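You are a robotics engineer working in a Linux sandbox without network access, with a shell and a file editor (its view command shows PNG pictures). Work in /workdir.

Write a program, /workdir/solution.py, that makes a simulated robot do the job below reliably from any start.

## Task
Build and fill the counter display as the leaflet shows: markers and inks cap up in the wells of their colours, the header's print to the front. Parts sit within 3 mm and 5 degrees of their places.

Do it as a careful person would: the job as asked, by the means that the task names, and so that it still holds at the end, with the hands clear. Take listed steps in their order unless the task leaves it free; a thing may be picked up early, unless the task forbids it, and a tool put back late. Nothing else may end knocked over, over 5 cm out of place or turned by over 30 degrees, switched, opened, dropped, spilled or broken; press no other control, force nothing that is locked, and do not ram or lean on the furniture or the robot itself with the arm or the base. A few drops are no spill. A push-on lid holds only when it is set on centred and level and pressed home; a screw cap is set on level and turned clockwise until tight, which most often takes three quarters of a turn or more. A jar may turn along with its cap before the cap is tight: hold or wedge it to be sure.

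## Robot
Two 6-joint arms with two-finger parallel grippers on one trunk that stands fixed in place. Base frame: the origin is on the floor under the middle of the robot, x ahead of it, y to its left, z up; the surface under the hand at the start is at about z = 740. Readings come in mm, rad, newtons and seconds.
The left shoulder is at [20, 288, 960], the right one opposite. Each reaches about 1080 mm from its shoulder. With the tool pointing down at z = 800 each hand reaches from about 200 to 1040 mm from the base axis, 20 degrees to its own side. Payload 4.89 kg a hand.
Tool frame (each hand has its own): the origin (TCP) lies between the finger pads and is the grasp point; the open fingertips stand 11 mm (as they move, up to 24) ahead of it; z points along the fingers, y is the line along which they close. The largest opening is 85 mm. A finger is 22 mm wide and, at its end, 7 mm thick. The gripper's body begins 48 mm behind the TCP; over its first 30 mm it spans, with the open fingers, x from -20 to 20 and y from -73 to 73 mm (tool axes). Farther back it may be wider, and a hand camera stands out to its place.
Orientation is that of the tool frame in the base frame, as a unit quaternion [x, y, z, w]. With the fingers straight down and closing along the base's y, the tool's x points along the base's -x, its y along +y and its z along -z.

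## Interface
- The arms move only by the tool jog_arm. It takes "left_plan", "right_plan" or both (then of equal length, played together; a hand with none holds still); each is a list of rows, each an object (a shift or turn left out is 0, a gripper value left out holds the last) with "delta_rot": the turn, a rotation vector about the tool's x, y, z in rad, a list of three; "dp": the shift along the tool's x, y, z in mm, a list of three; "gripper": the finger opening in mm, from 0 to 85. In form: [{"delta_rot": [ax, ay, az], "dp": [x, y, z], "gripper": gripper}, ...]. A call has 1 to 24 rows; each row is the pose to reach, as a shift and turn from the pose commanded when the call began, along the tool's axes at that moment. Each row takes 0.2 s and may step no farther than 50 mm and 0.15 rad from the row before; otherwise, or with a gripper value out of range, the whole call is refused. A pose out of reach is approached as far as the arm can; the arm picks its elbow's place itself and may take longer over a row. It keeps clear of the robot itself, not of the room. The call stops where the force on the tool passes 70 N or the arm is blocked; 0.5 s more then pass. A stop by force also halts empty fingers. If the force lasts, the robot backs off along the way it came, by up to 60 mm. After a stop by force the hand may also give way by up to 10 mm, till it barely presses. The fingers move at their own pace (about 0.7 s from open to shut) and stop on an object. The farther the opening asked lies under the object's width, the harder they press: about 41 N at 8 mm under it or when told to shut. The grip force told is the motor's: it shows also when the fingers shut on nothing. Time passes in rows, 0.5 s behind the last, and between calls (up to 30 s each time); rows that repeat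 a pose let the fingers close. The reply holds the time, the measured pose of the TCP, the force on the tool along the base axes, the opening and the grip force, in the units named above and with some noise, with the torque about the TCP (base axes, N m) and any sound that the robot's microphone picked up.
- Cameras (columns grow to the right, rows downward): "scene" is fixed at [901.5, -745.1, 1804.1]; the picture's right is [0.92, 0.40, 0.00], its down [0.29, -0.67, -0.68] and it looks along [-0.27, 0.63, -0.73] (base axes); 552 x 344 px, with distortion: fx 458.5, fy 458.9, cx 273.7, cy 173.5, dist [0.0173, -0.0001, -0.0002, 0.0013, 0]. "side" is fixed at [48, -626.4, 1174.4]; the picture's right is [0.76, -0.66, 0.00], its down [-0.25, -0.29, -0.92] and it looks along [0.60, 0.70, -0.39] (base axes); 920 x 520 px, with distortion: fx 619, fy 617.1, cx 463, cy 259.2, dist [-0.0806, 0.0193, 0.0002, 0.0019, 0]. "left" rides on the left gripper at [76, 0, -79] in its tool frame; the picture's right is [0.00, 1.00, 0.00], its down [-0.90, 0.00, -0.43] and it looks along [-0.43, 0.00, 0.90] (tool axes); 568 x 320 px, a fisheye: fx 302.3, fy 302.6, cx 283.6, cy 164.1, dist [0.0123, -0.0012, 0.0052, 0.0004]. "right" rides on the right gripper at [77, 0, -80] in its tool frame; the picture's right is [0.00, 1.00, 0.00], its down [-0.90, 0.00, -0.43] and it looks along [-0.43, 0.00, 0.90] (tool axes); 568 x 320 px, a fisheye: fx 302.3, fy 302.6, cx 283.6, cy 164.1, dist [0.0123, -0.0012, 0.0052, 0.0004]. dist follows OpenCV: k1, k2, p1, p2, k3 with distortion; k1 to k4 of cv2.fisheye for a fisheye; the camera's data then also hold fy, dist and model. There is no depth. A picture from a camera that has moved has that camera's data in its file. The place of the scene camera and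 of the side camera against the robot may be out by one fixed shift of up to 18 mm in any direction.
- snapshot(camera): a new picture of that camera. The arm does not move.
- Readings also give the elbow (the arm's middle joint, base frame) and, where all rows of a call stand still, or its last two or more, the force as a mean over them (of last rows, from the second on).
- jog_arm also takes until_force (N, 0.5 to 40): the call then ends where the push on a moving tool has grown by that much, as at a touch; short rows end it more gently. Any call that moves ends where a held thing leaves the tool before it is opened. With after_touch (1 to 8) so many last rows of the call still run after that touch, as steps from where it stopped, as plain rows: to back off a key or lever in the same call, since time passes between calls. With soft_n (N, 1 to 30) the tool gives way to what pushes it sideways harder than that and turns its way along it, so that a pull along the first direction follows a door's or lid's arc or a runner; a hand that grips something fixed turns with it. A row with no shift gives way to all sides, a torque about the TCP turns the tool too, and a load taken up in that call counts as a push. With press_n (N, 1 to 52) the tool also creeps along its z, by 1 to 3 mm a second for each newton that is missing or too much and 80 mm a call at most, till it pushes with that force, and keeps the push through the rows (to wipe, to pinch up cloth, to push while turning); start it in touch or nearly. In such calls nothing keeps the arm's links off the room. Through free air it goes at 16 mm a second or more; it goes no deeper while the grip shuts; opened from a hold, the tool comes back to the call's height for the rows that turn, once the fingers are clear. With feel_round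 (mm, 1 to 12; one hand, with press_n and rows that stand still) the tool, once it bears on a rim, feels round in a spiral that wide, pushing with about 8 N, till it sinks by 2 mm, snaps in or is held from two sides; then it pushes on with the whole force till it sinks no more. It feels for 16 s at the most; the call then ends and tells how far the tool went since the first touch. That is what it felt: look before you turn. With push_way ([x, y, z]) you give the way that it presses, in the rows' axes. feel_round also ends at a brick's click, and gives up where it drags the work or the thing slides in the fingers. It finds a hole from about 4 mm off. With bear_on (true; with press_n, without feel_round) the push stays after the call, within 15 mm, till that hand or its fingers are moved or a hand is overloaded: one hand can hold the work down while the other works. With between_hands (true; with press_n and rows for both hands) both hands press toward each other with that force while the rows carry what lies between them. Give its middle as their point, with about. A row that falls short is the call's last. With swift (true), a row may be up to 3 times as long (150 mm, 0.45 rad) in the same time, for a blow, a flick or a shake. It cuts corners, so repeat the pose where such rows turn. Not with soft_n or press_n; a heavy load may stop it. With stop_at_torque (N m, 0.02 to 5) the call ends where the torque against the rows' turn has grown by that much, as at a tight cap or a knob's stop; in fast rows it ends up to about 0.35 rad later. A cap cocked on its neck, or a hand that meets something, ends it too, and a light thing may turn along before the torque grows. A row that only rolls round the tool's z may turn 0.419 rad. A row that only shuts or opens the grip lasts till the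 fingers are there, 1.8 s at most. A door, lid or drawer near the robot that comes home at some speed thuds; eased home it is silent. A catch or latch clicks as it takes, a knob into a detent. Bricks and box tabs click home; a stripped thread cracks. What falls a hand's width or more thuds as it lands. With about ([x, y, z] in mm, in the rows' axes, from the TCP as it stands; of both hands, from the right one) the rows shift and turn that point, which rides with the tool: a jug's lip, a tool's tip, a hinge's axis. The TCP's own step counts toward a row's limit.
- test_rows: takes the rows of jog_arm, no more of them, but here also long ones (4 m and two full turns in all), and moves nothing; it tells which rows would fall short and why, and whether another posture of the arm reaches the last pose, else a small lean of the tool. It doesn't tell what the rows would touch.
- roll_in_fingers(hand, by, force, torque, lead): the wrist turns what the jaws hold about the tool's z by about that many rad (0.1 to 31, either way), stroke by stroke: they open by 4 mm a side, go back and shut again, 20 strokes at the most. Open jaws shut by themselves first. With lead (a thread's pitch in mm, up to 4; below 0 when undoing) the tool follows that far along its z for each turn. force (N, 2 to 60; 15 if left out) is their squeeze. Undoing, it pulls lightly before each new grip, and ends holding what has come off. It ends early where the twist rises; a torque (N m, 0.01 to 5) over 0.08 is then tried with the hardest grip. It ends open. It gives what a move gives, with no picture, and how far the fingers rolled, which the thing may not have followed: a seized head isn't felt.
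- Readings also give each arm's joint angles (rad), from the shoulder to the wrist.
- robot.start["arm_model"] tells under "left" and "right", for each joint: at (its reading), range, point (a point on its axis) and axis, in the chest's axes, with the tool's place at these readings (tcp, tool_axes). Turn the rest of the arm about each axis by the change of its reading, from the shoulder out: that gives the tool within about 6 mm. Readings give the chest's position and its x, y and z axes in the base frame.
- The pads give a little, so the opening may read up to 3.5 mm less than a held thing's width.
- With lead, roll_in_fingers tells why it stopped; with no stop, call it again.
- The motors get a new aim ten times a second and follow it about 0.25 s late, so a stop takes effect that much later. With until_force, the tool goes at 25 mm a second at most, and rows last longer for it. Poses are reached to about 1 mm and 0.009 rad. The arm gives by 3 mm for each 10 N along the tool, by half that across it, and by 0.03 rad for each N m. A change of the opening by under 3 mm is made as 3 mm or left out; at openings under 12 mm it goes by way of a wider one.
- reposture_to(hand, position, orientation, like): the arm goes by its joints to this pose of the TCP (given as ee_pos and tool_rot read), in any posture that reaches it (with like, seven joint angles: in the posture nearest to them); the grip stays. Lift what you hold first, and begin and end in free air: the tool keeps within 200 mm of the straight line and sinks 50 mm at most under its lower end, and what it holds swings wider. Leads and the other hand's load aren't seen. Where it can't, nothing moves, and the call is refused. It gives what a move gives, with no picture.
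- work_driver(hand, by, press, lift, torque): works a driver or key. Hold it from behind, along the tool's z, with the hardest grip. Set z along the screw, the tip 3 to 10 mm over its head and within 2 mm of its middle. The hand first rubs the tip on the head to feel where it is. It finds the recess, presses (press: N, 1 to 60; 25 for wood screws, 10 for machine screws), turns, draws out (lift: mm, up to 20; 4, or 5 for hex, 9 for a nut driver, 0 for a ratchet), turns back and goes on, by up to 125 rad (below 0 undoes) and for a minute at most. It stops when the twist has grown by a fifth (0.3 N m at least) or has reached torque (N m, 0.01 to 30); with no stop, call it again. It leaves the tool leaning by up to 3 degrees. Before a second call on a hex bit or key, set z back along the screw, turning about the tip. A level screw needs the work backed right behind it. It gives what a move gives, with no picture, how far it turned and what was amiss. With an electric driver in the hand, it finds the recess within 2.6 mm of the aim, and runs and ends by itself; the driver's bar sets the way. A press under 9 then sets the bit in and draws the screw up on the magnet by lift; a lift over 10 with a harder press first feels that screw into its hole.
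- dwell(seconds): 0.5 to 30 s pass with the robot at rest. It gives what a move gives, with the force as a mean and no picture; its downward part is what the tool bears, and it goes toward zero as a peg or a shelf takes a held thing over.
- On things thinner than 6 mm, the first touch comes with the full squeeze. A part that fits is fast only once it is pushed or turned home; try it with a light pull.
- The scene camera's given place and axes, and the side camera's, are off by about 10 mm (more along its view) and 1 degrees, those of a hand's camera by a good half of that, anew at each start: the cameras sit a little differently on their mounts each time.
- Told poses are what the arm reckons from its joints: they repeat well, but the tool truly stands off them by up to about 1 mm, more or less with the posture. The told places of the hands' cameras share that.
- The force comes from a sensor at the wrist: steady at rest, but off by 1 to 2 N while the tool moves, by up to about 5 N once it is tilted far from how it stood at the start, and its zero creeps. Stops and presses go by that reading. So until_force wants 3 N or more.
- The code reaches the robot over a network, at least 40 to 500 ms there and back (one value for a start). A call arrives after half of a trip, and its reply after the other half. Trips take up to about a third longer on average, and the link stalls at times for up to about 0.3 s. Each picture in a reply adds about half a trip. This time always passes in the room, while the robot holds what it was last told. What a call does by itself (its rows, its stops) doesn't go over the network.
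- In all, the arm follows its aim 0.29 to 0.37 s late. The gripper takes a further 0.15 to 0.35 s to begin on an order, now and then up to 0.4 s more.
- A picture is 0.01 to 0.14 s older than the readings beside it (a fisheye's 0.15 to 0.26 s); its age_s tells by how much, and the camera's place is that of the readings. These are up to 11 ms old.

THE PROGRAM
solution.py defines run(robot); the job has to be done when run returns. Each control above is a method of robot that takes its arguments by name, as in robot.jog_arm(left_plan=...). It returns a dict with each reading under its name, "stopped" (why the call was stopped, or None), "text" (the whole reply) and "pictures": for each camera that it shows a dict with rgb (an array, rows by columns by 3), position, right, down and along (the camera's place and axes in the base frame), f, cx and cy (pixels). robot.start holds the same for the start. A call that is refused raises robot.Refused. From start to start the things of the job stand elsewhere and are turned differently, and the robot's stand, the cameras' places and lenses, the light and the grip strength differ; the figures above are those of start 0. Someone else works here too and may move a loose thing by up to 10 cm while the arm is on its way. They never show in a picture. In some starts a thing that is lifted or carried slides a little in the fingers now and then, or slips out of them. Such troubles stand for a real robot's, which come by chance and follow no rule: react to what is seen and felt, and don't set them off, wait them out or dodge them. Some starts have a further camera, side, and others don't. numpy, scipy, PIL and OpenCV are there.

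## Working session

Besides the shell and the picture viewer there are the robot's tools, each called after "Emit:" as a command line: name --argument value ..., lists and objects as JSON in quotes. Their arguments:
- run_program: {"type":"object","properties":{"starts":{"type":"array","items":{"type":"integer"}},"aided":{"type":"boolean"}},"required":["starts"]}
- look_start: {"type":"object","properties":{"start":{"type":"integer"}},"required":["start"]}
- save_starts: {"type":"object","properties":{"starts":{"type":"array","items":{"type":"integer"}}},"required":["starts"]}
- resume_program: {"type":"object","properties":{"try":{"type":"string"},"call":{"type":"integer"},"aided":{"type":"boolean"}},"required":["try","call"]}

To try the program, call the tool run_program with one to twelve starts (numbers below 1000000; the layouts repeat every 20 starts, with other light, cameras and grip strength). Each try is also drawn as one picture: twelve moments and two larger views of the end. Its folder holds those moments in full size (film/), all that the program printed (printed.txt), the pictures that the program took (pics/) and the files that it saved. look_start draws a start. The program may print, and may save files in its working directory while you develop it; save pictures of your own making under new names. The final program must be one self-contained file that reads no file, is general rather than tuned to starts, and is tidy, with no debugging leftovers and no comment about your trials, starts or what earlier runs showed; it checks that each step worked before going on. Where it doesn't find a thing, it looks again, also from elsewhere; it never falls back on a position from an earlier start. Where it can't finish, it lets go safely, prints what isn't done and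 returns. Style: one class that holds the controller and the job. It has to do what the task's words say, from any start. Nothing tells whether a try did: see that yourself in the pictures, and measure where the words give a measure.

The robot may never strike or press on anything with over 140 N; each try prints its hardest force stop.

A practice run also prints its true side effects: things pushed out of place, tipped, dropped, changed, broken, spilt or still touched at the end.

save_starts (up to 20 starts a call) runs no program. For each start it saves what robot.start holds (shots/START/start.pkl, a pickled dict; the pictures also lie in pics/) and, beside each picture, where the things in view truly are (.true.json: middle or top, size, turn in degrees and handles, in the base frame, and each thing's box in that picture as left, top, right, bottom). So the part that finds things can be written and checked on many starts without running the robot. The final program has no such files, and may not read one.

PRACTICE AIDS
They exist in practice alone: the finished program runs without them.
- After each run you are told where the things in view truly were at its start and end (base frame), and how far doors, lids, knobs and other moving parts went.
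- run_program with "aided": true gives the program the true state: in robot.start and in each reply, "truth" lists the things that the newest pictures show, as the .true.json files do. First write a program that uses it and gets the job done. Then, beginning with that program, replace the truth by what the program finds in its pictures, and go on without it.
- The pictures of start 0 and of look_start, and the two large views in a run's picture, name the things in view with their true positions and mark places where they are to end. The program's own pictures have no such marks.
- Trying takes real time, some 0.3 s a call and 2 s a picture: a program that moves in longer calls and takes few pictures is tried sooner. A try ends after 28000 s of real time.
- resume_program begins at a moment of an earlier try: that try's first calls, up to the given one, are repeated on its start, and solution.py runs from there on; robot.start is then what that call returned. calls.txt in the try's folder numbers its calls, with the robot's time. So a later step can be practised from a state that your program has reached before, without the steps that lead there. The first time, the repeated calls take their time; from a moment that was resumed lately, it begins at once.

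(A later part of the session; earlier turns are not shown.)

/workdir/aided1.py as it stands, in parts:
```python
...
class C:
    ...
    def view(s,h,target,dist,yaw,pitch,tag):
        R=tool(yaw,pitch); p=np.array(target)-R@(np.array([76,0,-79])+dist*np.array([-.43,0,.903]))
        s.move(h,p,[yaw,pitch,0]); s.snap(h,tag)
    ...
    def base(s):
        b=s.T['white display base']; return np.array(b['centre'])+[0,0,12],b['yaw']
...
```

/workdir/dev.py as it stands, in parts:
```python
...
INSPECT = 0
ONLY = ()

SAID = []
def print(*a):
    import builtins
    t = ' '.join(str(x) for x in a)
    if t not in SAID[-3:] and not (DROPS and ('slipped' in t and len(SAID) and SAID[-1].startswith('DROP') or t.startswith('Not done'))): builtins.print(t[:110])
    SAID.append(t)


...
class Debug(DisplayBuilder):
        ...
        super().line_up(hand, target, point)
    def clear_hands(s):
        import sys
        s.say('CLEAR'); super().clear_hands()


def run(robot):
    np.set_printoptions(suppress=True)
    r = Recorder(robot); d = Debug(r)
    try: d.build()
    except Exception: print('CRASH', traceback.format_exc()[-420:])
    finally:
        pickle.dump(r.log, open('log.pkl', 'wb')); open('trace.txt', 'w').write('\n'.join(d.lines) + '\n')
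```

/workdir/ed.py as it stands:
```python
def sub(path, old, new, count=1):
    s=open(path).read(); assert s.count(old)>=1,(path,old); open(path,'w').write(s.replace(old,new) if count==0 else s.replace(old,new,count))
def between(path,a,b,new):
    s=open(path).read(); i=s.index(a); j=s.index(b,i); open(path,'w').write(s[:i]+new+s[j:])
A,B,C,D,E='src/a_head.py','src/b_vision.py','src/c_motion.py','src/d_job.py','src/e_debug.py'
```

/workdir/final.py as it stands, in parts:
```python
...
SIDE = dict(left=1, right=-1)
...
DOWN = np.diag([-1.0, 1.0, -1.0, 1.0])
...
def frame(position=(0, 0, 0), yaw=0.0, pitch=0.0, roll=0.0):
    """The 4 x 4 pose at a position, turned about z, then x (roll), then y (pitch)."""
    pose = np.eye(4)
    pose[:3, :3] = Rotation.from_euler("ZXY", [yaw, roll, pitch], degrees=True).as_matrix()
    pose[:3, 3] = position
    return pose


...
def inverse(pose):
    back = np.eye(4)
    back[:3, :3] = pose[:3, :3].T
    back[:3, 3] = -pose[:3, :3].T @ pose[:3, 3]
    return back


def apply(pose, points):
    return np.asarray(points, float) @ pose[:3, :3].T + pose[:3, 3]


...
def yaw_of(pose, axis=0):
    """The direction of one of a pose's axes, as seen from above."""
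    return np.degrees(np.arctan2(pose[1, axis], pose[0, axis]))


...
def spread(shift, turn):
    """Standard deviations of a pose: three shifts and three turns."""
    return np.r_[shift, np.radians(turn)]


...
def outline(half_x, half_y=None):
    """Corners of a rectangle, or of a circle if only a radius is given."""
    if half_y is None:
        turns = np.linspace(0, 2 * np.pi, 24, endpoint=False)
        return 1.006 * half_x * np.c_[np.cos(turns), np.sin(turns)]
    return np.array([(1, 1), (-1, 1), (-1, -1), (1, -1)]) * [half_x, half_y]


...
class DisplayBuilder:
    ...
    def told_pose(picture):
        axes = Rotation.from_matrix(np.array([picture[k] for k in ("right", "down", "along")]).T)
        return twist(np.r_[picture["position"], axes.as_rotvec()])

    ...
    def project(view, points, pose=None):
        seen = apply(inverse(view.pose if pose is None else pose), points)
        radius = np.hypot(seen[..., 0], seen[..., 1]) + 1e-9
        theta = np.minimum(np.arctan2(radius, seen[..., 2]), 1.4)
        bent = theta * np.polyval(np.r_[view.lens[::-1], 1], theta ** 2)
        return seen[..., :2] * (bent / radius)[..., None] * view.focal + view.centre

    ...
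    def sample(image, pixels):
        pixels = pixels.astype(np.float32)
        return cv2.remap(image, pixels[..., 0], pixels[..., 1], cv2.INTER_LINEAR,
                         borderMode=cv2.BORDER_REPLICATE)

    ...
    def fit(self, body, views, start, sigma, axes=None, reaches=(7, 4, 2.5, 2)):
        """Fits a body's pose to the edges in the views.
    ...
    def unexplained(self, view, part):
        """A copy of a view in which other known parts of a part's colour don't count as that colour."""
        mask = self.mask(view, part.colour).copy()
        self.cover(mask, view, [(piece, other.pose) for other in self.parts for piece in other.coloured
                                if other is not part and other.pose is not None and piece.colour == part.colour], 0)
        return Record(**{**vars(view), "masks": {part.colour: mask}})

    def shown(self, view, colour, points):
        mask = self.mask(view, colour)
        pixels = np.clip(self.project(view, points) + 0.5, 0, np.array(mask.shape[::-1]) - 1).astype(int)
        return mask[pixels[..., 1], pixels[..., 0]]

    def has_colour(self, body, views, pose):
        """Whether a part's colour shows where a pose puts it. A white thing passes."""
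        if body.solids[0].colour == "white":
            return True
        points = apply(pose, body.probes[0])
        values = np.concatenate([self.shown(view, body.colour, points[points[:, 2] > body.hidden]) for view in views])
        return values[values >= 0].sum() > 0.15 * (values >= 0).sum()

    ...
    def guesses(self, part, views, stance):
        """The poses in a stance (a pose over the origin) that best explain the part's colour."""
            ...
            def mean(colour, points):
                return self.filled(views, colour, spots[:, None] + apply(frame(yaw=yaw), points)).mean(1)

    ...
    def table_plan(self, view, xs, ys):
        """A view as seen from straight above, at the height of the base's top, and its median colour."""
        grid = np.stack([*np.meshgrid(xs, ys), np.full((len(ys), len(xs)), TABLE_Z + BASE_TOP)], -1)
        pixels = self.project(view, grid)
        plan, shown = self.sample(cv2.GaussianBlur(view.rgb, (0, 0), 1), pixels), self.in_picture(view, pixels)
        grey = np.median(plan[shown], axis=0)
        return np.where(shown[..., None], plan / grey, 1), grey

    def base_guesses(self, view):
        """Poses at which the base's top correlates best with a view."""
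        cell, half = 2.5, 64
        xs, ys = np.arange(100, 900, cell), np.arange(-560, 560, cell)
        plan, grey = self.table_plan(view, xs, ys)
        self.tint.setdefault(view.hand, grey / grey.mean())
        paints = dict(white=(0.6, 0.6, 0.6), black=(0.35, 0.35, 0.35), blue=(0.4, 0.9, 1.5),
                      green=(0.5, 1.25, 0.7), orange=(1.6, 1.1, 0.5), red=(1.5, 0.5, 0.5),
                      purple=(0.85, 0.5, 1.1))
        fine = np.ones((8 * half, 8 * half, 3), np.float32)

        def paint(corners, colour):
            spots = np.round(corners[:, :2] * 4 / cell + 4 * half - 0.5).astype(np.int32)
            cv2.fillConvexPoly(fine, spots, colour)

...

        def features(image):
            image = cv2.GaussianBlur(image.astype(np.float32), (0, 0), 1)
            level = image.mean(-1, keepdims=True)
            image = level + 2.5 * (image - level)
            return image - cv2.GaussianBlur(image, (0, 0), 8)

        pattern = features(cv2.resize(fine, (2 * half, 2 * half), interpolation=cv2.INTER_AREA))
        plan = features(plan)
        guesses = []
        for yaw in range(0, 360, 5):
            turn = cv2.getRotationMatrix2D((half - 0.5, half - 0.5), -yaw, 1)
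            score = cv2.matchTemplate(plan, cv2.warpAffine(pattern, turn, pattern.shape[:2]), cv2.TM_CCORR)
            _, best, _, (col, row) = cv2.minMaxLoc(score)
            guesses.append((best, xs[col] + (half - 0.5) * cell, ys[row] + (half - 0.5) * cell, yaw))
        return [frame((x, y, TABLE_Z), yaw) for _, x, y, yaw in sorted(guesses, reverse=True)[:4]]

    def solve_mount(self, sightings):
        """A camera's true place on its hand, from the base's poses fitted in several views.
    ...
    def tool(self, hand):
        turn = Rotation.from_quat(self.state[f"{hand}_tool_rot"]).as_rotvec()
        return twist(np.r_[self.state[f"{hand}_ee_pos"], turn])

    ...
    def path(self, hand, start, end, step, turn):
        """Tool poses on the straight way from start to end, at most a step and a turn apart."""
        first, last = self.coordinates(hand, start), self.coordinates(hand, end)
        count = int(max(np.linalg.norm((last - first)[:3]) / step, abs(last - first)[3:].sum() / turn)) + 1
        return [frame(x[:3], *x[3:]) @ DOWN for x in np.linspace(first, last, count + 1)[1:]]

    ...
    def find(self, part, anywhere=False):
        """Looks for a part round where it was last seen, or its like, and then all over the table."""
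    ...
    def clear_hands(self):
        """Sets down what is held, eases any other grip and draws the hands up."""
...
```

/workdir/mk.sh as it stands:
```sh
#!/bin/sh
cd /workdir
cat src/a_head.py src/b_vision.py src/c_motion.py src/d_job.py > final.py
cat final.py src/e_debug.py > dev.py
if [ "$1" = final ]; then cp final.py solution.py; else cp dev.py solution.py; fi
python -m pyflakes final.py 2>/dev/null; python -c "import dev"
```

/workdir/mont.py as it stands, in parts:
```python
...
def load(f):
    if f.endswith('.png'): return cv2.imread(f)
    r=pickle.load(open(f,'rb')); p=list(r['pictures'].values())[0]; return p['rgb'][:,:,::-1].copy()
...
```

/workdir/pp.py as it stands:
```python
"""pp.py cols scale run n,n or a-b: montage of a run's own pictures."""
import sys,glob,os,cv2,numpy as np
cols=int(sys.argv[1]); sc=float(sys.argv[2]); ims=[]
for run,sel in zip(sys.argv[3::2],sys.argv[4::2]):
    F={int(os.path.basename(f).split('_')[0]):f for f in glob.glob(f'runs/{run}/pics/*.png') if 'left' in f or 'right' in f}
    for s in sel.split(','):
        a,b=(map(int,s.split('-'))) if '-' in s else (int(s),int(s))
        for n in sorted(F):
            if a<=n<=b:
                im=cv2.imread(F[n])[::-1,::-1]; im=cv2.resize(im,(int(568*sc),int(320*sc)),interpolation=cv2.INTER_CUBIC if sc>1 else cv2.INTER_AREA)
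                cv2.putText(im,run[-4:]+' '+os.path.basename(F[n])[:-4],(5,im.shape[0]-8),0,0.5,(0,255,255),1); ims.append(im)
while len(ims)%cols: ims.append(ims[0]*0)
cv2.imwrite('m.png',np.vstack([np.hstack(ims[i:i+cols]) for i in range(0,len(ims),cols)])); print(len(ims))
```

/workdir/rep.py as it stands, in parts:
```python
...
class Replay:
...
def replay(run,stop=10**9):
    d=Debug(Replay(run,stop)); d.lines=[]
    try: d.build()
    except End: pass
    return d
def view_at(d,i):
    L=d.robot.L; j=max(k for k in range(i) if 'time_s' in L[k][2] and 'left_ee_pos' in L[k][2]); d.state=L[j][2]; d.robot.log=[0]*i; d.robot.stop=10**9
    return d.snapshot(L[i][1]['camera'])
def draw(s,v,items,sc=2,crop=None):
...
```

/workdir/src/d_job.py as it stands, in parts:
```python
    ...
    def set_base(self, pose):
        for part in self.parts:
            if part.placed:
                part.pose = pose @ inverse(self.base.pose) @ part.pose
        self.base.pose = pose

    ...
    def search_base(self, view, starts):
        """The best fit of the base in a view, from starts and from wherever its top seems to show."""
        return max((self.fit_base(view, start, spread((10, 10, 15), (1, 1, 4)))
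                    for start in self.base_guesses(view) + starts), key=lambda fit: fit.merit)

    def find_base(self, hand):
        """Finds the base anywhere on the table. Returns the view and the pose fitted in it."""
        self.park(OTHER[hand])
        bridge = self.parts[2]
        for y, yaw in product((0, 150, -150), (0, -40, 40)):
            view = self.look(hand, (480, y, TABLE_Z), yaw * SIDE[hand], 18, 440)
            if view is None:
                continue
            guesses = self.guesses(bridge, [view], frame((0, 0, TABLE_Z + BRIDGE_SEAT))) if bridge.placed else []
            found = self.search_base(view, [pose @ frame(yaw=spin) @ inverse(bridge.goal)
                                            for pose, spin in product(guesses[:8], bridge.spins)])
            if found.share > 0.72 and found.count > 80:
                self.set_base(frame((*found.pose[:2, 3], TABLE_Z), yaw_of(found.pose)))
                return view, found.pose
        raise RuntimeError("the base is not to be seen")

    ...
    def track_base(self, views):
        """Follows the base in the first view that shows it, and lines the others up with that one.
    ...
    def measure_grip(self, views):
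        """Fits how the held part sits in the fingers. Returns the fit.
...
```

View /workdir/m.png

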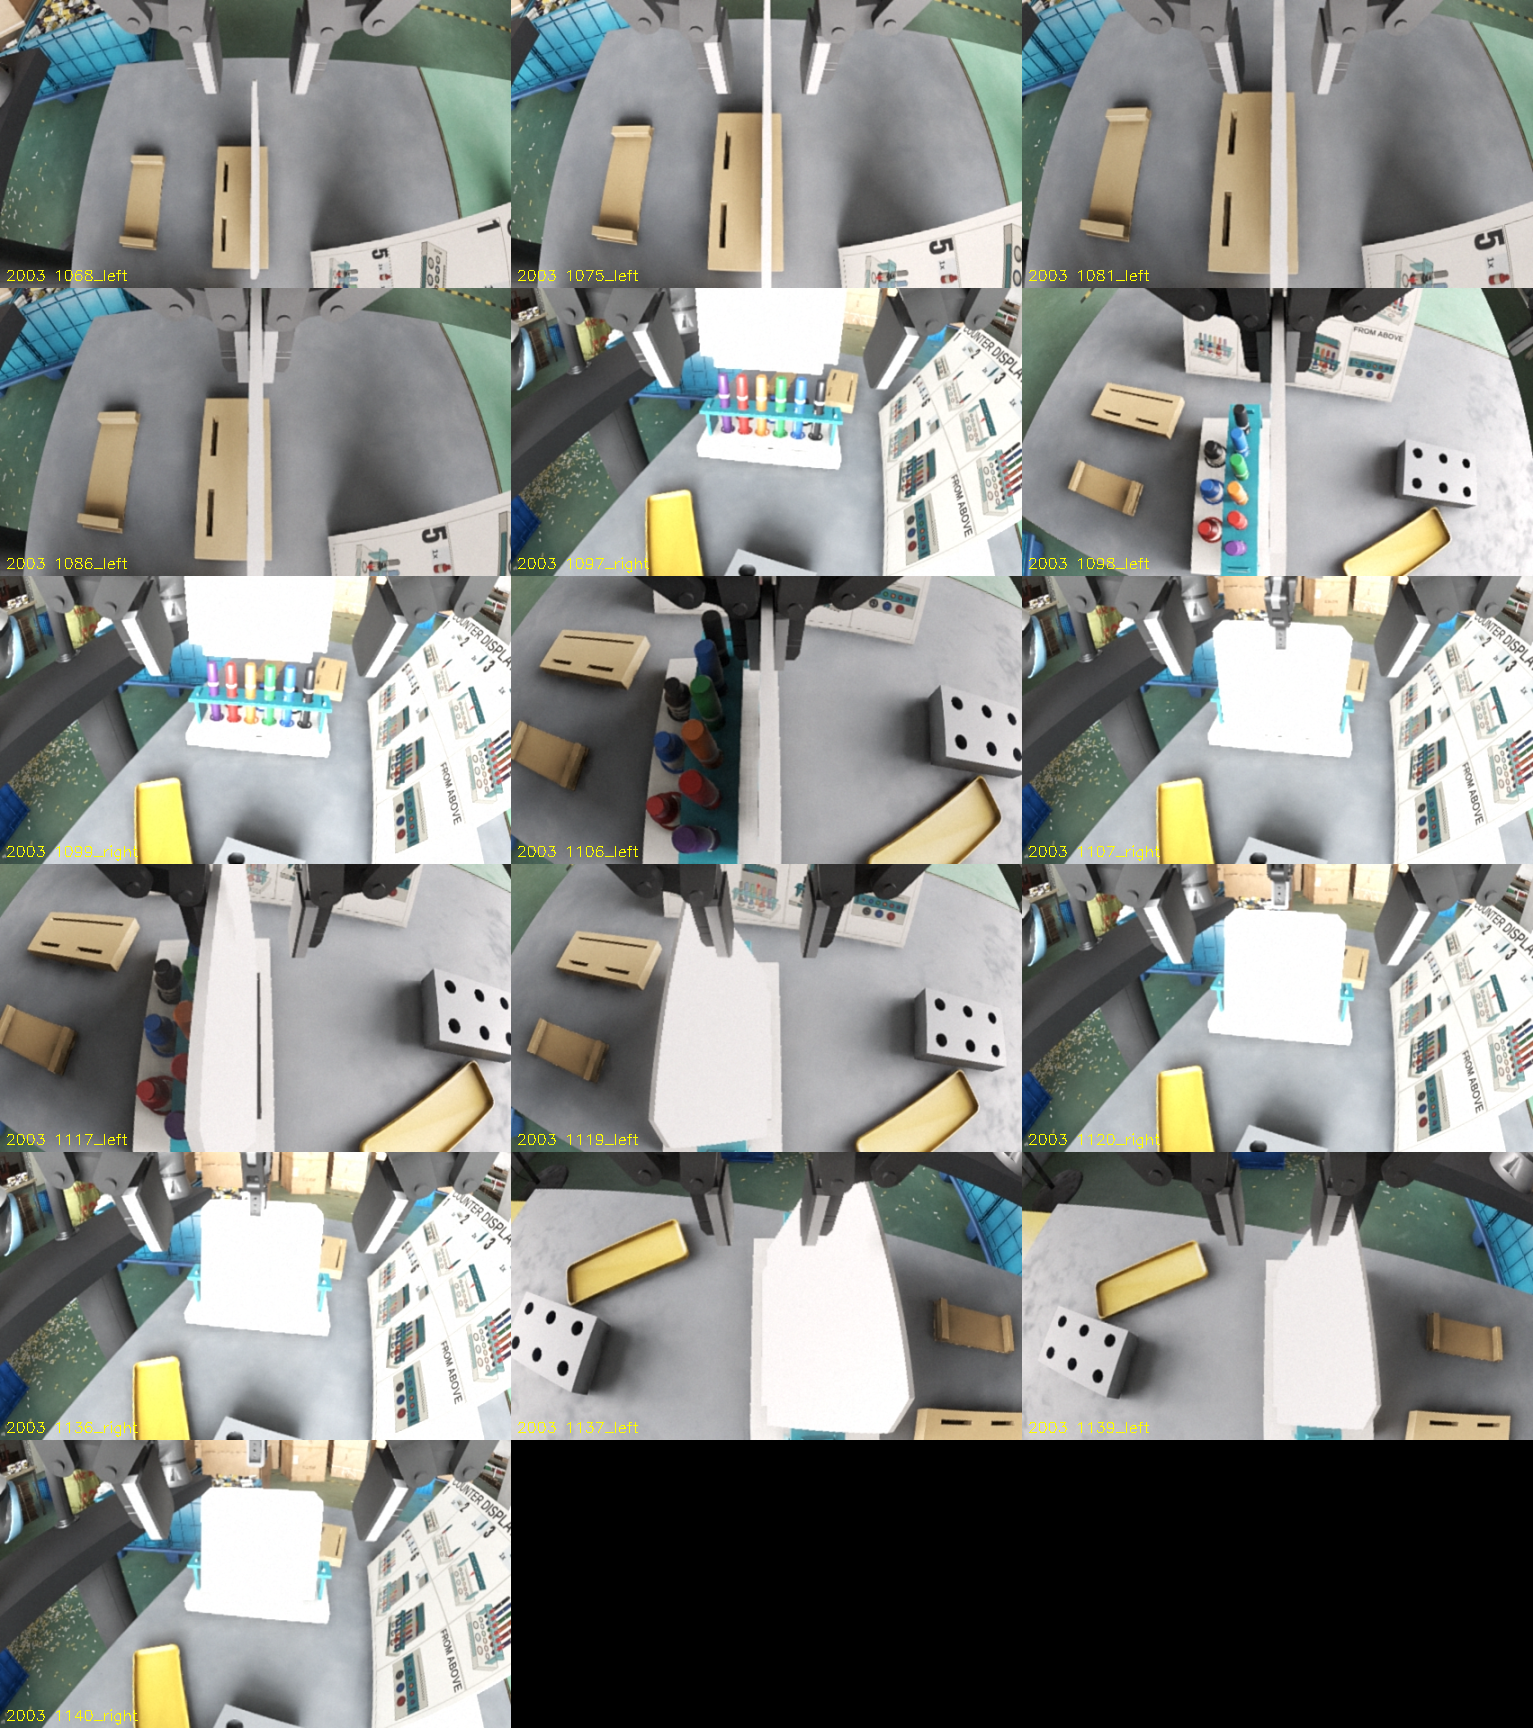

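```bash
cd /workdir; cat > offs.py <<'EOF'
"""offs.py < lines 'start bx by yaw c1x c1y c2x c2y hx hy brx bry 6 markers xy 3 inks xy'"""
import sys,numpy as np
G=[None,None,(0,56),(0,10)]+[(x,10) for x in (-85,-51,-17,17,51,85)]+[(x,-40) for x in (-60,0,60)]
N=['cheek','cheek','header','bridge']+['m']*6+['ink']*3
for l in sys.stdin:
    v=list(map(float,l.split())); b=np.array(v[1:3]); P=np.array(v[4:]).reshape(-1,2)-b
    def off(a):
        a=np.radians(a); p=P@np.array([[np.cos(a),-np.sin(a)],[np.sin(a),np.cos(a)]])
        return p-np.array([g or (114*np.sign(q[0]),10) for g,q in zip(G,p)])
    a=min(np.linspace(v[3]-.5,v[3]+.5,21),key=lambda a:(off(a)[[0,1,3]]**2).sum()); o=off(a); d=np.linalg.norm(o,axis=1)
    print(int(v[0]),'header',o[2].round(1),'worst other',[(N[i],round(d[i],1)) for i in np.argsort(-d) if i!=2][:2])
EOF
python offs.py <<'EOF' | sed 's/np.float64//g'
2000 553 16 -50 486 109 635 -64 594 52 560 23 506 87 527 62 548 36 571 9 593 -16 615 -42 483 37 522 -9 562 -55
2001 460 -69 91 452 -183 448 45 400 -69 450 -69 450 -154 451 -119 449 -86 449 -52 448 -18 448 16 501 -128 500 -67 498 -7
2002 526 -81 127 587 -177 449 4 482 -114 518 -87 568 -154 549 -126 528 -100 507 -72 485 -46 466 -19 595 -104 558 -56 522 -8
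2004 430 -118 8 315 -124 541 -94 422 -64 428 -109 343 -119 377 -115 410 -111 445 -106 478 -103 512 -98 375 -166 435 -158 495 -150
2005 505 -39 17 393 -62 611 4 488 17 502 -30 421 -54 452 -44 485 -34 518 -25 550 -15 583 -5 458 -94 516 -78 575 -60
2006 435 -29 -6 549 -31 322 -6 441 25 436 -19 352 -9 384 -13 418 -16 452 -20 486 -23 520 -28 370 -61 430 -67 490 -74
2007 508 -111 -162 620 -84 403 -156 526 -165 511 -121 593 -94 560 -105 526 -114 495 -125 463 -137 431 -148 552 -53 496 -72 438 -91
2008 516 21 86 515 136 498 -92 461 25 506 21 499 -63 501 -30 504 4 506 38 509 72 511 107 551 -41 556 19 561 79
2009 424 29 75 385 -79 444 142 370 43 414 31 393 -52 402 -18 409 15 419 47 428 80 437 113 447 -39 462 18 478 76
2010 500 26 -23 399 80 608 -10 522 76 504 35 426 67 456 56 487 41 520 29 550 14 581 2 429 14 484 -10 540 -34
2011 589 18 -86 592 132 607 -95 644 22 599 18 594 102 596 69 597 35 601 1 602 -33 604 -67 546 75 549 16 553 -45
EOF
cp final.py final_032.py
python - <<'EOF'
from ed import *
sub(E,"    def inspect_dummy","    def inspect_dummy") if 0 else None
sub(E,"    def clear_hands(s):\n        import sys\n","    def find(s, part, anywhere=False):\n        if anywhere and part.kind == 'header' and SHORT: raise KeyboardInterrupt\n        super().find(part, anywhere)\n    def clear_hands(s):\n")
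sub(E,"ONLY = ()","ONLY = ()\nSHORT = 1")
sub(E,"    except Exception: print('CRASH'","    except KeyboardInterrupt: print('cut short')\n    except Exception: print('CRASH'")
EOF
./mk.sh; python pp.py 3 0.9 032_start2001 560-700
```

```text
2000 header [-0.7 -1.4] worst other [('m', (1.7)), ('ink', (1.5))]
2001 header [1. 4.] worst other [('ink', (1.6)), ('m', (1.5))]
2002 header [ 0.4 -1. ] worst other [('m', (2.2)), ('m', (1.7))]
2004 header [-0.8 -1.4] worst other [('m', (2.1)), ('m', (1.9))]
2005 header [-0.   2.5] worst other [('ink', (1.4)), ('m', (1.3))]
2006 header [ 0.1 -1.7] worst other [('ink', (1.9)), ('m', (1.8))]
2007 header [-0.1  0.9] worst other [('m', (1.7)), ('m', (1.2))]
2008 header [-0.1 -0.9] worst other [('m', (1.5)), ('m', (1.5))]
2009 header [-0.4 -0.2] worst other [('m', (1.6)), ('m', (1.0))]
2010 header [ 0.4 -1.4] worst other [('m', (1.8)), ('m', (1.6))]
2011 header [-0.4 -0.9] worst other [('m', (1.6)), ('m', (1.1))]
18
```

Emit:
run_program --starts '[2001,2003]' --aided true

```text
start 2001: the program ran to its end; ended at 953 s after 612 calls; force stops 0; side effects: none; picture: runs/033_start2001/film.png
truly, at the start (base frame, mm): white display base middle [459.0, -69.0, 752.0], turned 91.0 degrees; teal side cheek middle [570.0, 295.0, 783.0], turned -90.0 degrees; teal side cheek middle [570.0, 205.0, 783.0], turned -90.0 degrees; printed header board middle [618.0, 250.0, 844.0], turned -90.0 degrees; teal marker bridge middle [430.0, 255.0, 759.0], turned -90.0 degrees; black refill marker middle [613.0, -340.0, 811.0], turned -90.0 degrees; blue refill marker middle [558.0, -395.0, 811.0], turned -90.0 degrees; green refill marker middle [558.0, -285.0, 811.0], turned -90.0 degrees; orange refill marker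 middle [613.0, -395.0, 811.0], turned -90.0 degrees; red refill marker middle [613.0, -285.0, 811.0], turned -90.0 degrees; purple refill marker middle [558.0, -340.0, 811.0], turned -90.0 degrees; black ink refill middle [466.0, -386.0, 777.0], turned -63.0 degrees; blue ink refill middle [412.0, -278.0, 777.0], turned -63.0 degrees; red ink refill middle [439.0, -332.0, 777.0], turned -63.0 degrees; ink bottle tray middle [439.0, -332.0, 746.0], turned -63.0 degrees; leaflet middle [771.0, -175.0, 873.0], turned -82.0 degrees
truly, at the end (base frame, mm): white display base middle [459.0, -69.0, 752.0], turned 91.0 degrees; teal side cheek middle [452.0, -183.0, 785.0], turned -179.0 degrees; teal side cheek middle [447.0, 45.0, 785.0], turned -179.0 degrees; printed header board middle [404.0, -70.0, 846.0], turned 91.0 degrees; teal marker bridge middle [449.0, -69.0, 815.0], turned -89.0 degrees; black refill marker middle [451.0, -155.0, 813.0], turned -28.0 degrees; blue refill marker middle [449.0, -120.0, 813.0], turned 31.0 degrees; green refill marker middle [449.0, -87.0, 813.0], turned -59.0 degrees; orange refill marker middle [449.0, -53.0, 813.0], turned 2.0 degrees; red refill marker middle [449.0, -19.0, 813.0], turned -14.0 degrees; purple refill marker middle [448.0, 15.0, 813.0], turned -14.0 degrees; black ink refill middle [500.0, -128.0, 779.0], turned 138.0 degrees; blue ink refill middle [500.0, -68.0, 779.0], turned 119.0 degrees; red ink refill middle [499.0, -8.0, 779.0], turned 123.0 degrees; ink bottle tray middle [439.0, -332.0, 746.0], turned -63.0 degrees
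second cheek tries 1 push2
header tries 1 lean-1.4/-3.0mm lean-0.5/-1.0mm
The display is built and filled.

start 2003: the program ran to its end; ended at 441 s after 167 calls; force stops 0; side effects: none; picture: runs/033_start2003/film.png
truly, at the start (base frame, mm): white display base middle [588.0, -50.0, 752.0], turned -167.0 degrees; teal side cheek middle [670.0, 245.0, 783.0], turned -90.0 degrees; teal side cheek middle [670.0, 155.0, 783.0], turned -90.0 degrees; printed header board middle [718.0, 200.0, 844.0], turned -90.0 degrees; teal marker bridge middle [530.0, 205.0, 759.0], turned -90.0 degrees; black refill marker middle [712.0, -390.0, 811.0], turned -90.0 degrees; blue refill marker middle [657.0, -445.0, 811.0], turned -90.0 degrees; green refill marker middle [657.0, -335.0, 811.0], turned -90.0 degrees; orange refill marker middle [712.0, -445.0, 811.0], turned -90.0 degrees; red refill marker middle [712.0, -335.0, 811.0], turned -90.0 degrees; purple refill marker middle [657.0, -390.0, 811.0], turned -90.0 degrees; black ink refill middle [578.0, -380.0, 777.0], turned -53.0 degrees; blue ink refill middle [506.0, -284.0, 777.0], turned -53.0 degrees; red ink refill middle [542.0, -332.0, 777.0], turned -53.0 degrees; ink bottle tray middle [542.0, -332.0, 746.0], turned -53.0 degrees; leaflet middle [909.0, -76.0, 873.0], turned -86.0 degrees
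truly, at the end (base frame, mm): white display base middle [588.0, -50.0, 752.0], turned -167.0 degrees; teal side cheek middle [670.0, 245.0, 783.0], turned -90.0 degrees; teal side cheek middle [670.0, 155.0, 783.0], turned -90.0 degrees; printed header board middle [718.0, 200.0, 844.0], turned -90.0 degrees; teal marker bridge middle [530.0, 205.0, 759.0], turned -90.0 degrees; black refill marker middle [712.0, -390.0, 811.0], turned -90.0 degrees; blue refill marker middle [657.0, -445.0, 811.0], turned -90.0 degrees; green refill marker middle [657.0, -335.0, 811.0], turned -90.0 degrees; orange refill marker middle [712.0, -445.0, 811.0], turned -90.0 degrees; red refill marker middle [712.0, -335.0, 811.0], turned -90.0 degrees; purple refill marker middle [657.0, -390.0, 811.0], turned -90.0 degrees; black ink refill middle [578.0, -380.0, 777.0], turned -53.0 degrees; blue ink refill middle [506.0, -284.0, 777.0], turned -53.0 degrees; red ink refill middle [542.0, -332.0, 777.0], turned -53.0 degrees; ink bottle tray middle [542.0, -332.0, 746.0], turned -53.0 degrees
Stopped: 'left'
Not done: first cheek, second cheek, bridge, black marker, blue marker, green marker, orange marker, red marke
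```

```bash
cd /workdir; grep -v "   base" runs/033_start2003/trace.txt | cut -c1-150 | head -30; grep -A40 "INSTALL header" runs/033_start2001/trace.txt | cut -c1-150; ls runs/032_start2001/pics/*.png | sed 's/.*\///; s/.png//; s/_left/L/; s/_right/R/' | sort -n | tail -22 | tr '\n' ' '; python pp.py 3 0.9 033_start2003 38-82
```

```text
[53 53s]    search_loose black marker 19 0.64 108 err [ 1.  -0.7 -0.2] tilt 2.1/0
[53 53s]    search_loose black marker 1 0.66 110 err [ 1.4 -0.6  0.9] tilt 0.8/0
[53 53s]    search_loose black marker 1 0.67 108 err [ 1.6 -0.7  1.1] tilt 1.1/0
[53 53s]    search_loose black marker 19 0.46 76 err [ 1.4 -0.4 -3.6] tilt 0.1/0
[53 53s]    search_loose black marker 1 0.58 95 err [ 3.8 -1.4 -3.5] tilt 0.1/0
[53 53s]    search_loose black marker 1 0.58 94 err [ 4.4 -1.6 -3.5] tilt 0.1/0
[53 53s]    search_loose black marker 20 0.43 78 err [-5.3  1.6  3.6] tilt 7.8/0
[53 53s]    search_loose black marker 1 0.44 79 err [-3.8  0.8  1.8] tilt 7.9/0
[53 53s]    search_loose black marker 1 0.42 76 err [-3.1  0.3  1.2] tilt 7.6/0
[53 53s]    search_loose black marker 20 0.49 78 err [ 1.2 -0.2 29.5] tilt 1.6/0
[53 53s]    search_loose black marker 1 0.5 79 err [ 0.2  0.2 27.7] tilt 2.4/0
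[53 53s]    search_loose black marker 1 0.5 79 err [ 0.3  0.2 26.1] tilt 2.8/0
[53 53s]    search_loose black marker 20 0.43 53 err [ 1.2 -0.3 73.2] tilt 1.4/0
[53 53s]    search_loose black marker 1 0.45 55 err [ 1.4 -0.2 72.3] tilt 1.1/0
[53 53s]    search_loose black marker 1 0.45 56 err [ 1.4 -0.  70.5] tilt 0.9/0
[53 53s]    search blue marker 15 0.86 125 err [1.3 0.2 0.4] tilt 0.0/0
[53 53s]    search green marker 3 0.87 136 err [ 1.8 -0.2  0.3] tilt 0.0/0
[63 87s]    search orange marker 20 0.78 70 err [ 1.9 -0.3  0.3] tilt 0.0/0
[63 87s]    search red marker 11 0.91 86 err [ 1.9 -0.1  0.2] tilt 0.0/0
[63 87s]    search purple marker 2 0.84 75 err [ 1.7 -0.1  0.4] tilt 0.0/0
[154 397s]    search_loose black ink 25 0.45 33 err [ 47.7 397.    0.2] tilt 92.5/0
[154 397s]    search_loose black ink 1 0.44 34 err [ 46.6 396.9  -0.9] tilt 93.2/0
[166 438s] CLEAR
[529 826s] INSTALL header
[537 837s]   grasp left [615. 251. 926.  90.   0.  -0.] 34 part [617. 251. 744.] [-0.01  0.    1.  ] flat True
[542 844s]    follow header 1 0.91 137 err [-1.3  1.3 -0. ] tilt 1.0/1
[546 852s]    follow header 1 1.0 208 err [-1.2  1.2 -0. ] tilt 1.0/1
[550 858s]    follow header 1 1.0 167 err [-1.   1.2 -0. ] tilt 1.0/1
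[552 861s]   push [ 0.5 -0.5  0.1]
[554 864s]    measure_grip header 1 0.91 122 err [-0.9  0.4 -0.1] tilt 0.2/0
[554 864s]    slide -0.1 [  0.5   1.  181.7] y 0.95
[568 881s]    base left 0.98 253 [457.9 -67.3 739.8] 91.2
[568 881s]    base right 0.93 216 [458.9 -67.1 739.9] 91.4
[568 881s]    measure_grip header 1 0.7 139 err [-1.   0.5 -0.2] tilt 0.4/0
[568 881s]    measure_grip header 11 0.7 140 err [-1.   0.5 -0.2] tilt 0.4/0
[568 881s]    slide -0.1 [  2.3  -1.3 181.8] y -1.26
[576 896s]    base left 0.99 170 [458.3 -67.4 739.6] 91.2
[576 896s]    base right 0.81 96 [459.3 -67.5 739.9] 91.4
[576 896s]    measure_grip header 1 0.71 96 err [-0.9  1.3 -0.3] tilt 0.3/0
[576 896s]    measure_grip header 11 0.72 97 err [-0.9  1.4 -0.7] tilt 0.3/0
[576 896s]    slide -0.3 [  2.8  -1.2 181.5] y -1.04
[581 906s]   touch [ 0.5 -0.7  6.6] [-0.5, 0.2, 0.8] 
[587 911s]    base left 0.98 177 [458.3 -67.4 739.3] 91.2
[587 911s]    base left 0.98 196 [458.1 -67.5 739.5] 91.2
[587 911s]    base right 0.86 62 [460.1 -67.7 740. ] 91.5
[587 911s]    confirm header 7 0.65 217 err [-1.5  1.8 -0.4] tilt 1.4/1
[605 940s]    base left 1.0 173 [458.2 -67.3 739.3] 91.2
[605 940s]    base left 1.0 195 [458.2 -67.1 739.4] 91.2
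[605 940s]    base right 0.88 63 [460.2 -67.3 740. ] 91.8
[605 940s]    confirm header 7 0.61 199 err [-0.8  1.8 -0.5] tilt 0.6/0
[606 940s] DONE header 1 [ 0.2 -0.   0.2] [ 0.057 -0.57 ]
[606 940s] CLEAR
539R 545R 549R 556R 561R 565R 567R 581L 585L 589L 593L 605R 606L 608R 615L 616R 624L 626L 627R 641L 643L 644R 9
```

View /workdir/m.png

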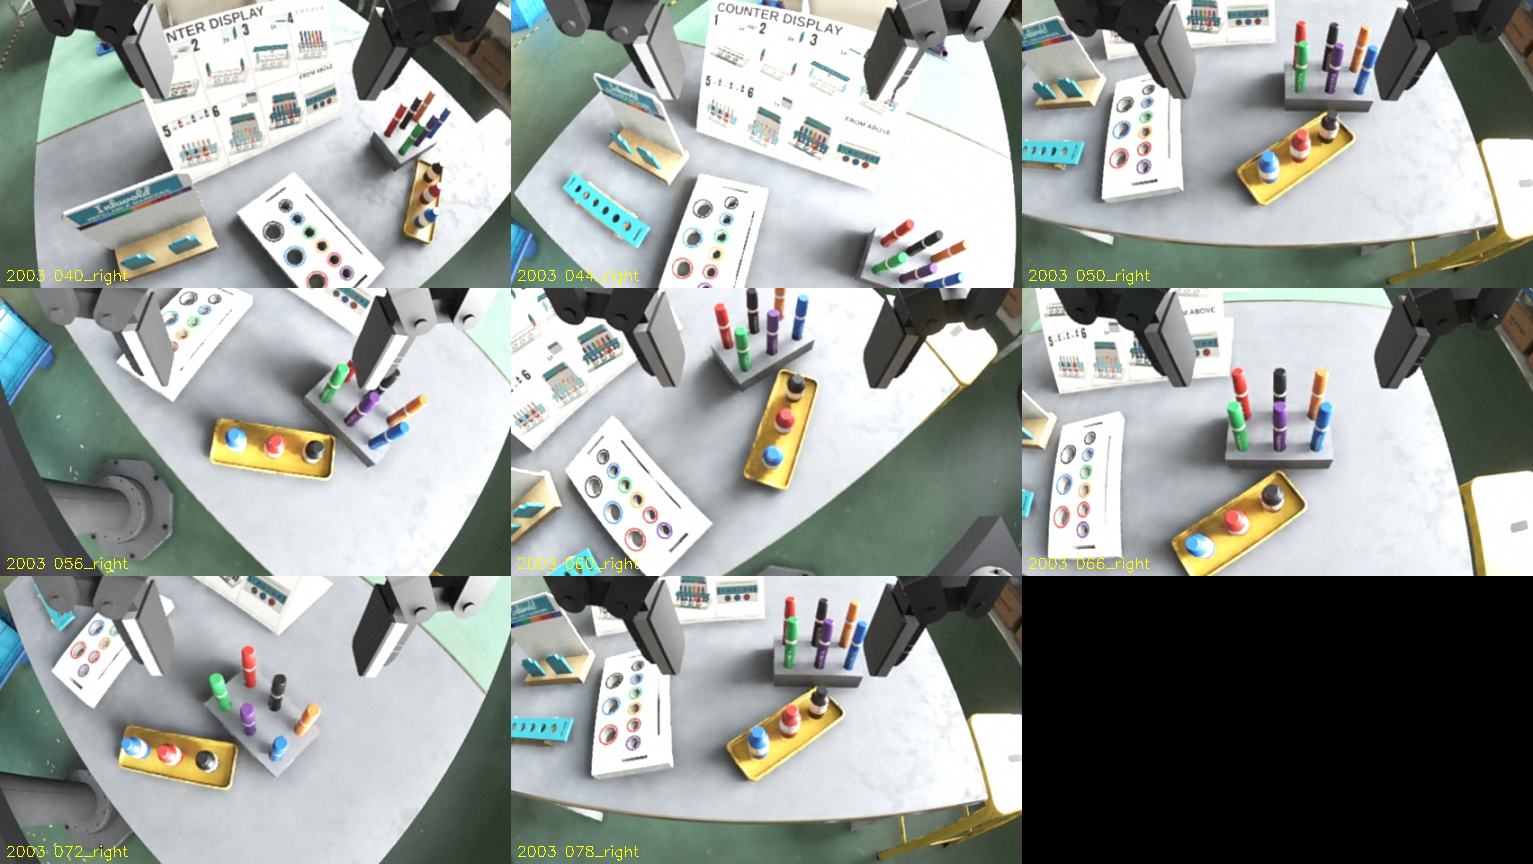

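```bash
cd /workdir; cat > u1.py <<'EOF'
from rep import *
d=replay('033_start2003',64)
V=d.wide_views; print(len(V),d.tint)
part=d.parts[9]
T=[t for t in d.robot.truth if 'black ink' in t['name']][0]
pose=frame((*T['centre'][:2],744))
part.hidden=752
U=[d.unexplained(v,part) for v in V]
g=d.guesses(part,U,frame((0,0,744))); print(len(g),[p[:2,3].round() for p in g[:6]],pose[:2,3])
f=d.fit(part,U,pose,spread((4,4,.6),(.15,.15,5))); print(f.share,f.count,f.pose[:3,3],d.has_colour(part,U,f.pose))
ims=[]
for v in U:
    m=v.masks['black']; ims.append(np.hstack([draw(d,v,[(part,pose)],1),np.repeat((np.clip(m*.5+.5,0,1)*255).astype(np.uint8)[::-1,::-1,None],3,2)]))
    px=d.project(v,apply(pose,[(0,0,60),(0,0,47),(0,0,10)])).round().astype(int); print([v.rgb[y,x] for x,y in px],np.percentile(v.rgb.max(-1),60))
cv2.imwrite('m.png',np.vstack(ims))
EOF
python u1.py
```

```text
replay ends at 64 test_rows
0 {'right': array([0.89, 1.09, 1.02], dtype=float32)}/workdir/dev.py:530: RuntimeWarning: invalid value encountered in scalar divide
  return (np.maximum(values, 0).sum(0) / np.maximum((values >= 0).sum(0), min(2, len(views)))) ** 2
Traceback (most recent call last):
  File "/workdir/u1.py", line 9, in <module>
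    g=d.guesses(part,U,frame((0,0,744))); print(len(g),[p[:2,3].round() for p in g[:6]],pose[:2,3])
  File "/workdir/dev.py", line 540, in guesses
    rough = self.filled(views, part.colour, spots + nearest).mean(-1)
numpy.exceptions.AxisError: axis -1 is out of bounds for array of dimension 0
```

View /workdir/m.png

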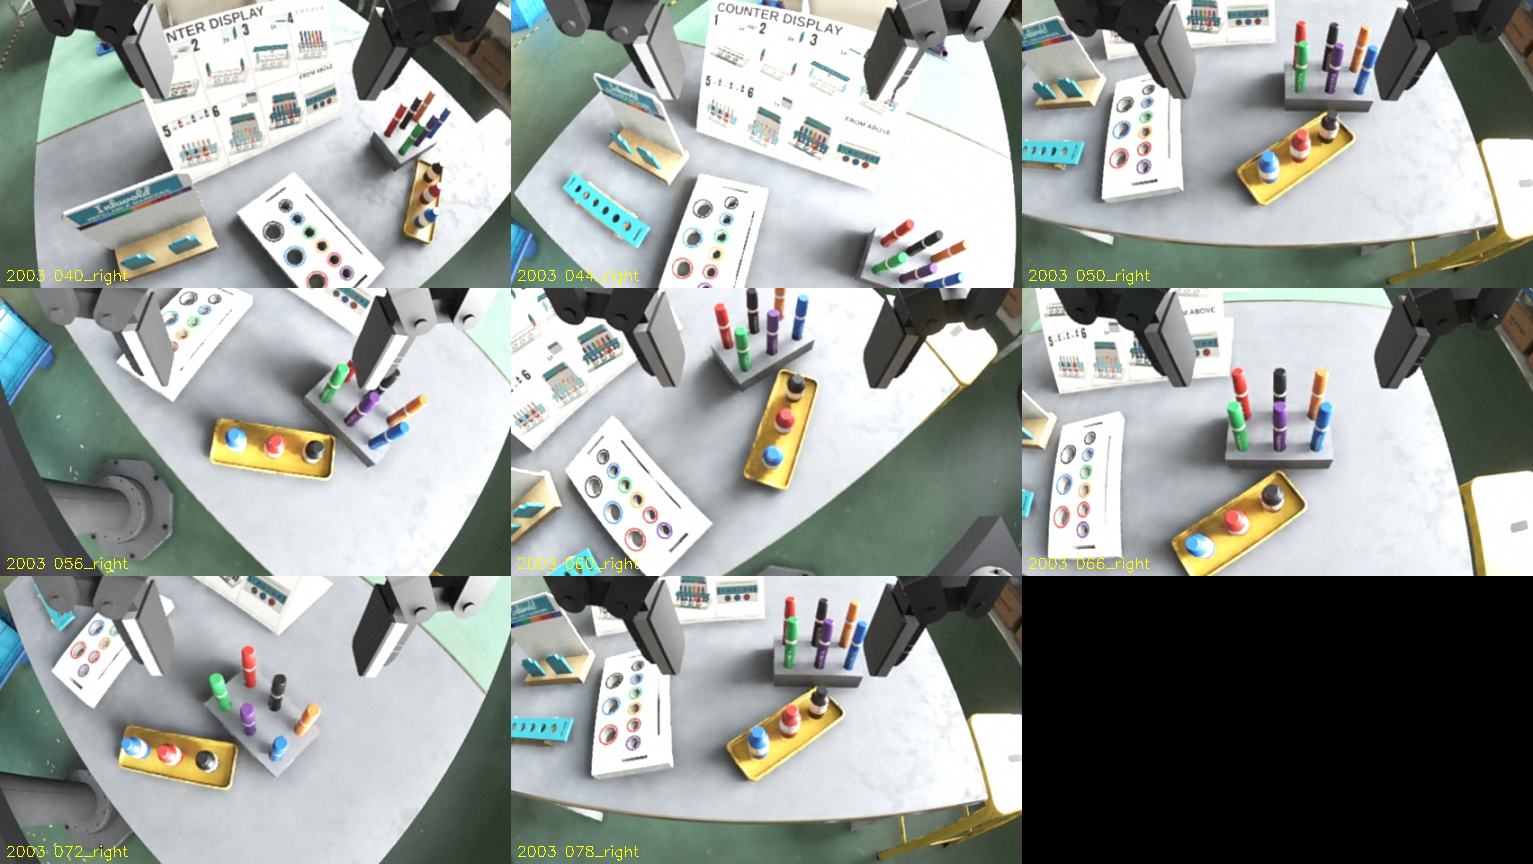

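```bash
cd /workdir; cat > u2.py <<'EOF'
from rep import *
import glob
out=[]
for r in sorted(glob.glob('runs/02[789]*')+glob.glob('runs/03[013]*')):
    R=Replay(r[5:]); d=Debug(R); L=R.L
    b=[t for t in L[0][2]['truth'] if 'base' in t['name']][0]; B=frame((*b['centre'][:2],740),b['yaw'])
    ring=apply(B,np.c_[np.vstack([np.linspace(c,np.roll(c,1,0),40).reshape(-1,2) for c in (outline(150,90),outline(165,105))]),np.zeros(320)])
    s=r[5:]
    for h in SIDE:
        I=[i for i,e in enumerate(L) if e[0]=='snapshot' and e[1]['camera']==h][:6]
        if not I: continue
        V=[view_at(d,i) for i in I]
        _,g=d.table_plan(V[0],np.arange(100,900,2.5),np.arange(-560,560,2.5))
        T=[]
        for v in V:
            c=d.sample(v.rgb,d.project(v,ring)[None])[0]; t=np.median(c/c.mean(1,keepdims=True),0); T.append(t)
        out.append((abs(g/g.mean()-T[0]).max(),s,h,g/g.mean(),T[0],np.ptp(T,axis=0).max()))
out.sort(key=lambda o:-o[0])
for o in out[:6]: print(o[1:])
A=np.array([o[4] for o in out]); print(len(A),A.min(0),A.max(0),np.median(A,0),max(o[5] for o in out))
EOF
python u2.py | sed 's/array//g; s/, dtype=float32//g'
```

```text
('033_start2003', 'right', ([0.89, 1.09, 1.02]), ([0.98, 1.  , 1.02]), np.float32(0.007161975))
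('029_start1063', 'left', ([0.93, 1.09, 0.98]), ([1.01, 1.01, 0.98]), np.float32(0.0029747486))
('027_start1043', 'right', ([0.98, 1.09, 0.93]), ([1.06, 1.  , 0.94]), np.float32(0.0026429892))
('027_start1043', 'left', ([0.97, 1.08, 0.95]), ([1.04, 1.  , 0.96]), np.float32(0.006091416))
('029_start1063', 'right', ([0.98, 1.05, 0.97]), ([1.02, 1.01, 0.97]), np.float32(0.004982114))
('031_start1080', 'right', ([0.96, 1.03, 1.01]), ([0.99, 1.01, 1.  ]), np.float32(0.004915118))
87 [0.88 0.98 0.9 ] [1.09 1.03 1.11] [0.99 1.   1.  ] 0.009884596
```

```bash
cd /workdir; python - <<'EOF'
from ed import *
sub(B,'''        """A view as seen from straight above, at the height of the base's top, and its median colour."""''','''        """A view as seen from straight above, at the height of the base's top, relative to its median colour."""''')
sub(B,'''        grey = np.median(plan[shown], axis=0)
        return np.where(shown[..., None], plan / grey, 1), grey
''','''        return np.where(shown[..., None], plan / np.median(plan[shown], axis=0), 1)

    def colour_cast(self, view):
        """A camera's colour cast, from the grey table round the base."""
        ring = np.linspace(outline(155, 95), np.roll(outline(155, 95), 1, axis=0), 60)
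        colours = self.sample(view.rgb, self.project(view, apply(self.base.pose, ring @ np.eye(3)[:2]))) + 0.01
        return np.median(colours / colours.mean(-1, keepdims=True), axis=(0, 1))
''')
sub(B,'''        plan, grey = self.table_plan(view, xs, ys)
        self.tint.setdefault(view.hand, grey / grey.mean())
''','')
sub(B,"        plan = features(plan)\n","        plan = features(self.table_plan(view, xs, ys))\n")
sub(C,'''yaw_of(found.pose)))
                return view, found.pose''','''yaw_of(found.pose)))
                self.tint.setdefault(hand, self.colour_cast(view))
                return view, found.pose''') if 'def find_base' in open(C).read() else sub(D,'''yaw_of(found.pose)))
                return view, found.pose''','''yaw_of(found.pose)))
                self.tint.setdefault(hand, self.colour_cast(view))
                return view, found.pose''')
EOF
./mk.sh; grep -n "def find_base\|def best_pose\|def look\b" src/*.py
cat > pv.py <<'EOF'
"""Views from a clean run's saved pictures."""
from rep import *
import json,glob,os
class Pics:
    class Refused(Exception): pass
    def __init__(s,run):
        s.run=run; s.log=[0]; s.truth=[]
        s.F=sorted((int(os.path.basename(f).split('_')[0]),f.split('_')[-1][:-4],f) for f in glob.glob(f'runs/{run}/pics/*.png') if f.endswith(('left.png','right.png')))
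        s.start=None
    def pic(s,n,hand):
        f=[f for i,h,f in s.F if h==hand and i<=n][-1]; p=json.load(open(f[:-3]+'json')); p['rgb']=cv2.imread(f)[...,::-1]; return p
    def snapshot(s,camera): return dict(pictures={camera:s.pic(s.n,camera)})
def builder(run,like):
    R=Pics(run); R.start=Replay(like).start; d=Debug(R); d.lines=[]; d.state=dict(d.state); return d
def shot(d,n,opening=85,other=85):
    R=d.robot; hand=[h for i,h,f in R.F if i==n][0]; R.n=n
    for h in SIDE:
        T=d.told_pose(R.pic(n,h))@inverse(d.camera[h]); d.state[h+'_ee_pos']=T[:3,3]; d.state[h+'_tool_rot']=Rotation.from_matrix(T[:3,:3]).as_quat(); d.state[h+'_opening']=opening if h==hand else other
    return d.snapshot(hand)
def calib(d):
    for hand in ('right','left'):
        N=[i for i,h,f in d.robot.F if h==hand and i>0][:6]; S=[]
        for n in N:
            v=shot(d,n); v.other_hand=[]; f=d.search_base(v,[])
            if f.share>.7: S.append((v,f.pose))
        d.mount[hand],pose,w=d.solve_mount(S); d.set_base(pose); d.tint[hand]=d.colour_cast(S[0][0]); print(hand,len(S),round(w,2),pose[:3,3],yaw_of(pose))
    for p in d.parts[:-1]: p.pose=d.base.pose@p.goal; p.placed=True
EOF
cat > u3.py <<'EOF'
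from pv import *
d=builder('032_start2003','033_start2003'); calib(d); H=d.parts[-1]; H.hidden=0
v=shot(d,1086,3); ih=inverse(frame((0,0,182),0)@DOWN)
v=shot(d,1098,3); T=d.tool('left')
if (T@ih)[:3,1]@d.base.pose[:3,1]<0: ih=inverse(frame((0,0,182),180)@DOWN)
d.load=Record(hand='left',part=H,gripped=ih,in_hand=ih,slid=0.,knocked=False); ims=[]; d.lines=[]
for a,b in ((1098,1099),(1106,1107)):
    V=[shot(d,a,3),shot(d,b,85,3)]; H.pose=d.tool('left')@d.load.in_hand
    V=d.track_base(V); f=d.measure_grip(V); o=inverse(d.base.pose@H.goal)@H.pose; print(f and (f.share,f.count),d.load.slid,o[:3,3],o[:2,2]*57)
    ims.append(np.hstack([draw(d,V[0],[(H,H.pose)],2,(200,0,400,320)),draw(d,V[1],[(H,H.pose),(d.base,d.base.pose)],3,(160,0,460,320))[:640]]))
print('\n'.join(d.lines)); cv2.imwrite('m.png',np.vstack(ims))
EOF
python u3.py
```

```text
src/c_motion.py:141:    def look(self, hand, spot, yaw, pitch, away):
src/d_job.py:22:    def find_base(self, hand):
src/d_job.py:205:    def best_pose(self, hand, part, poses, opening, costs=repeat(0)):
right 6 0.17 [588.93 -49.71 740.35] -167.48826396102714
left 6 0.29 [589.63 -48.15 739.87] -167.42125924088865
(0.9178082191780822, 201) 0.6574491660478543 [  1.48   2.37 168.61] [-0.02 -0.62]
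(0.889763779527559, 113) 27.663712322783113 [-1.15  2.34 -3.43] [0.46 0.21]
[1 0s]    base left 1.0 126 [590.2 -48.  740.1] -167.3
[1 0s]    base right 0.7 183 [589.2 -50.3 740.2] -167.3
[1 0s]    measure_grip header 1 0.92 201 
[1 0s]    measure_grip header 11 0.92 201 
[1 0s]    slide 0.7 [  1.8  -0.1 182.6] y 0.17
[1 0s]    base left 1.0 185 [589.8 -48.6 740.1] -167.3
[1 0s]    base right 0.53 92 [589.2 -50.8 740.2] -167.4
[1 0s]    measure_grip header 1 0.71 113 
[1 0s]    measure_grip header 11 0.89 113 
[1 0s]    slide 27.7 [  2.6  -2.5 209.6] y -2.29
```

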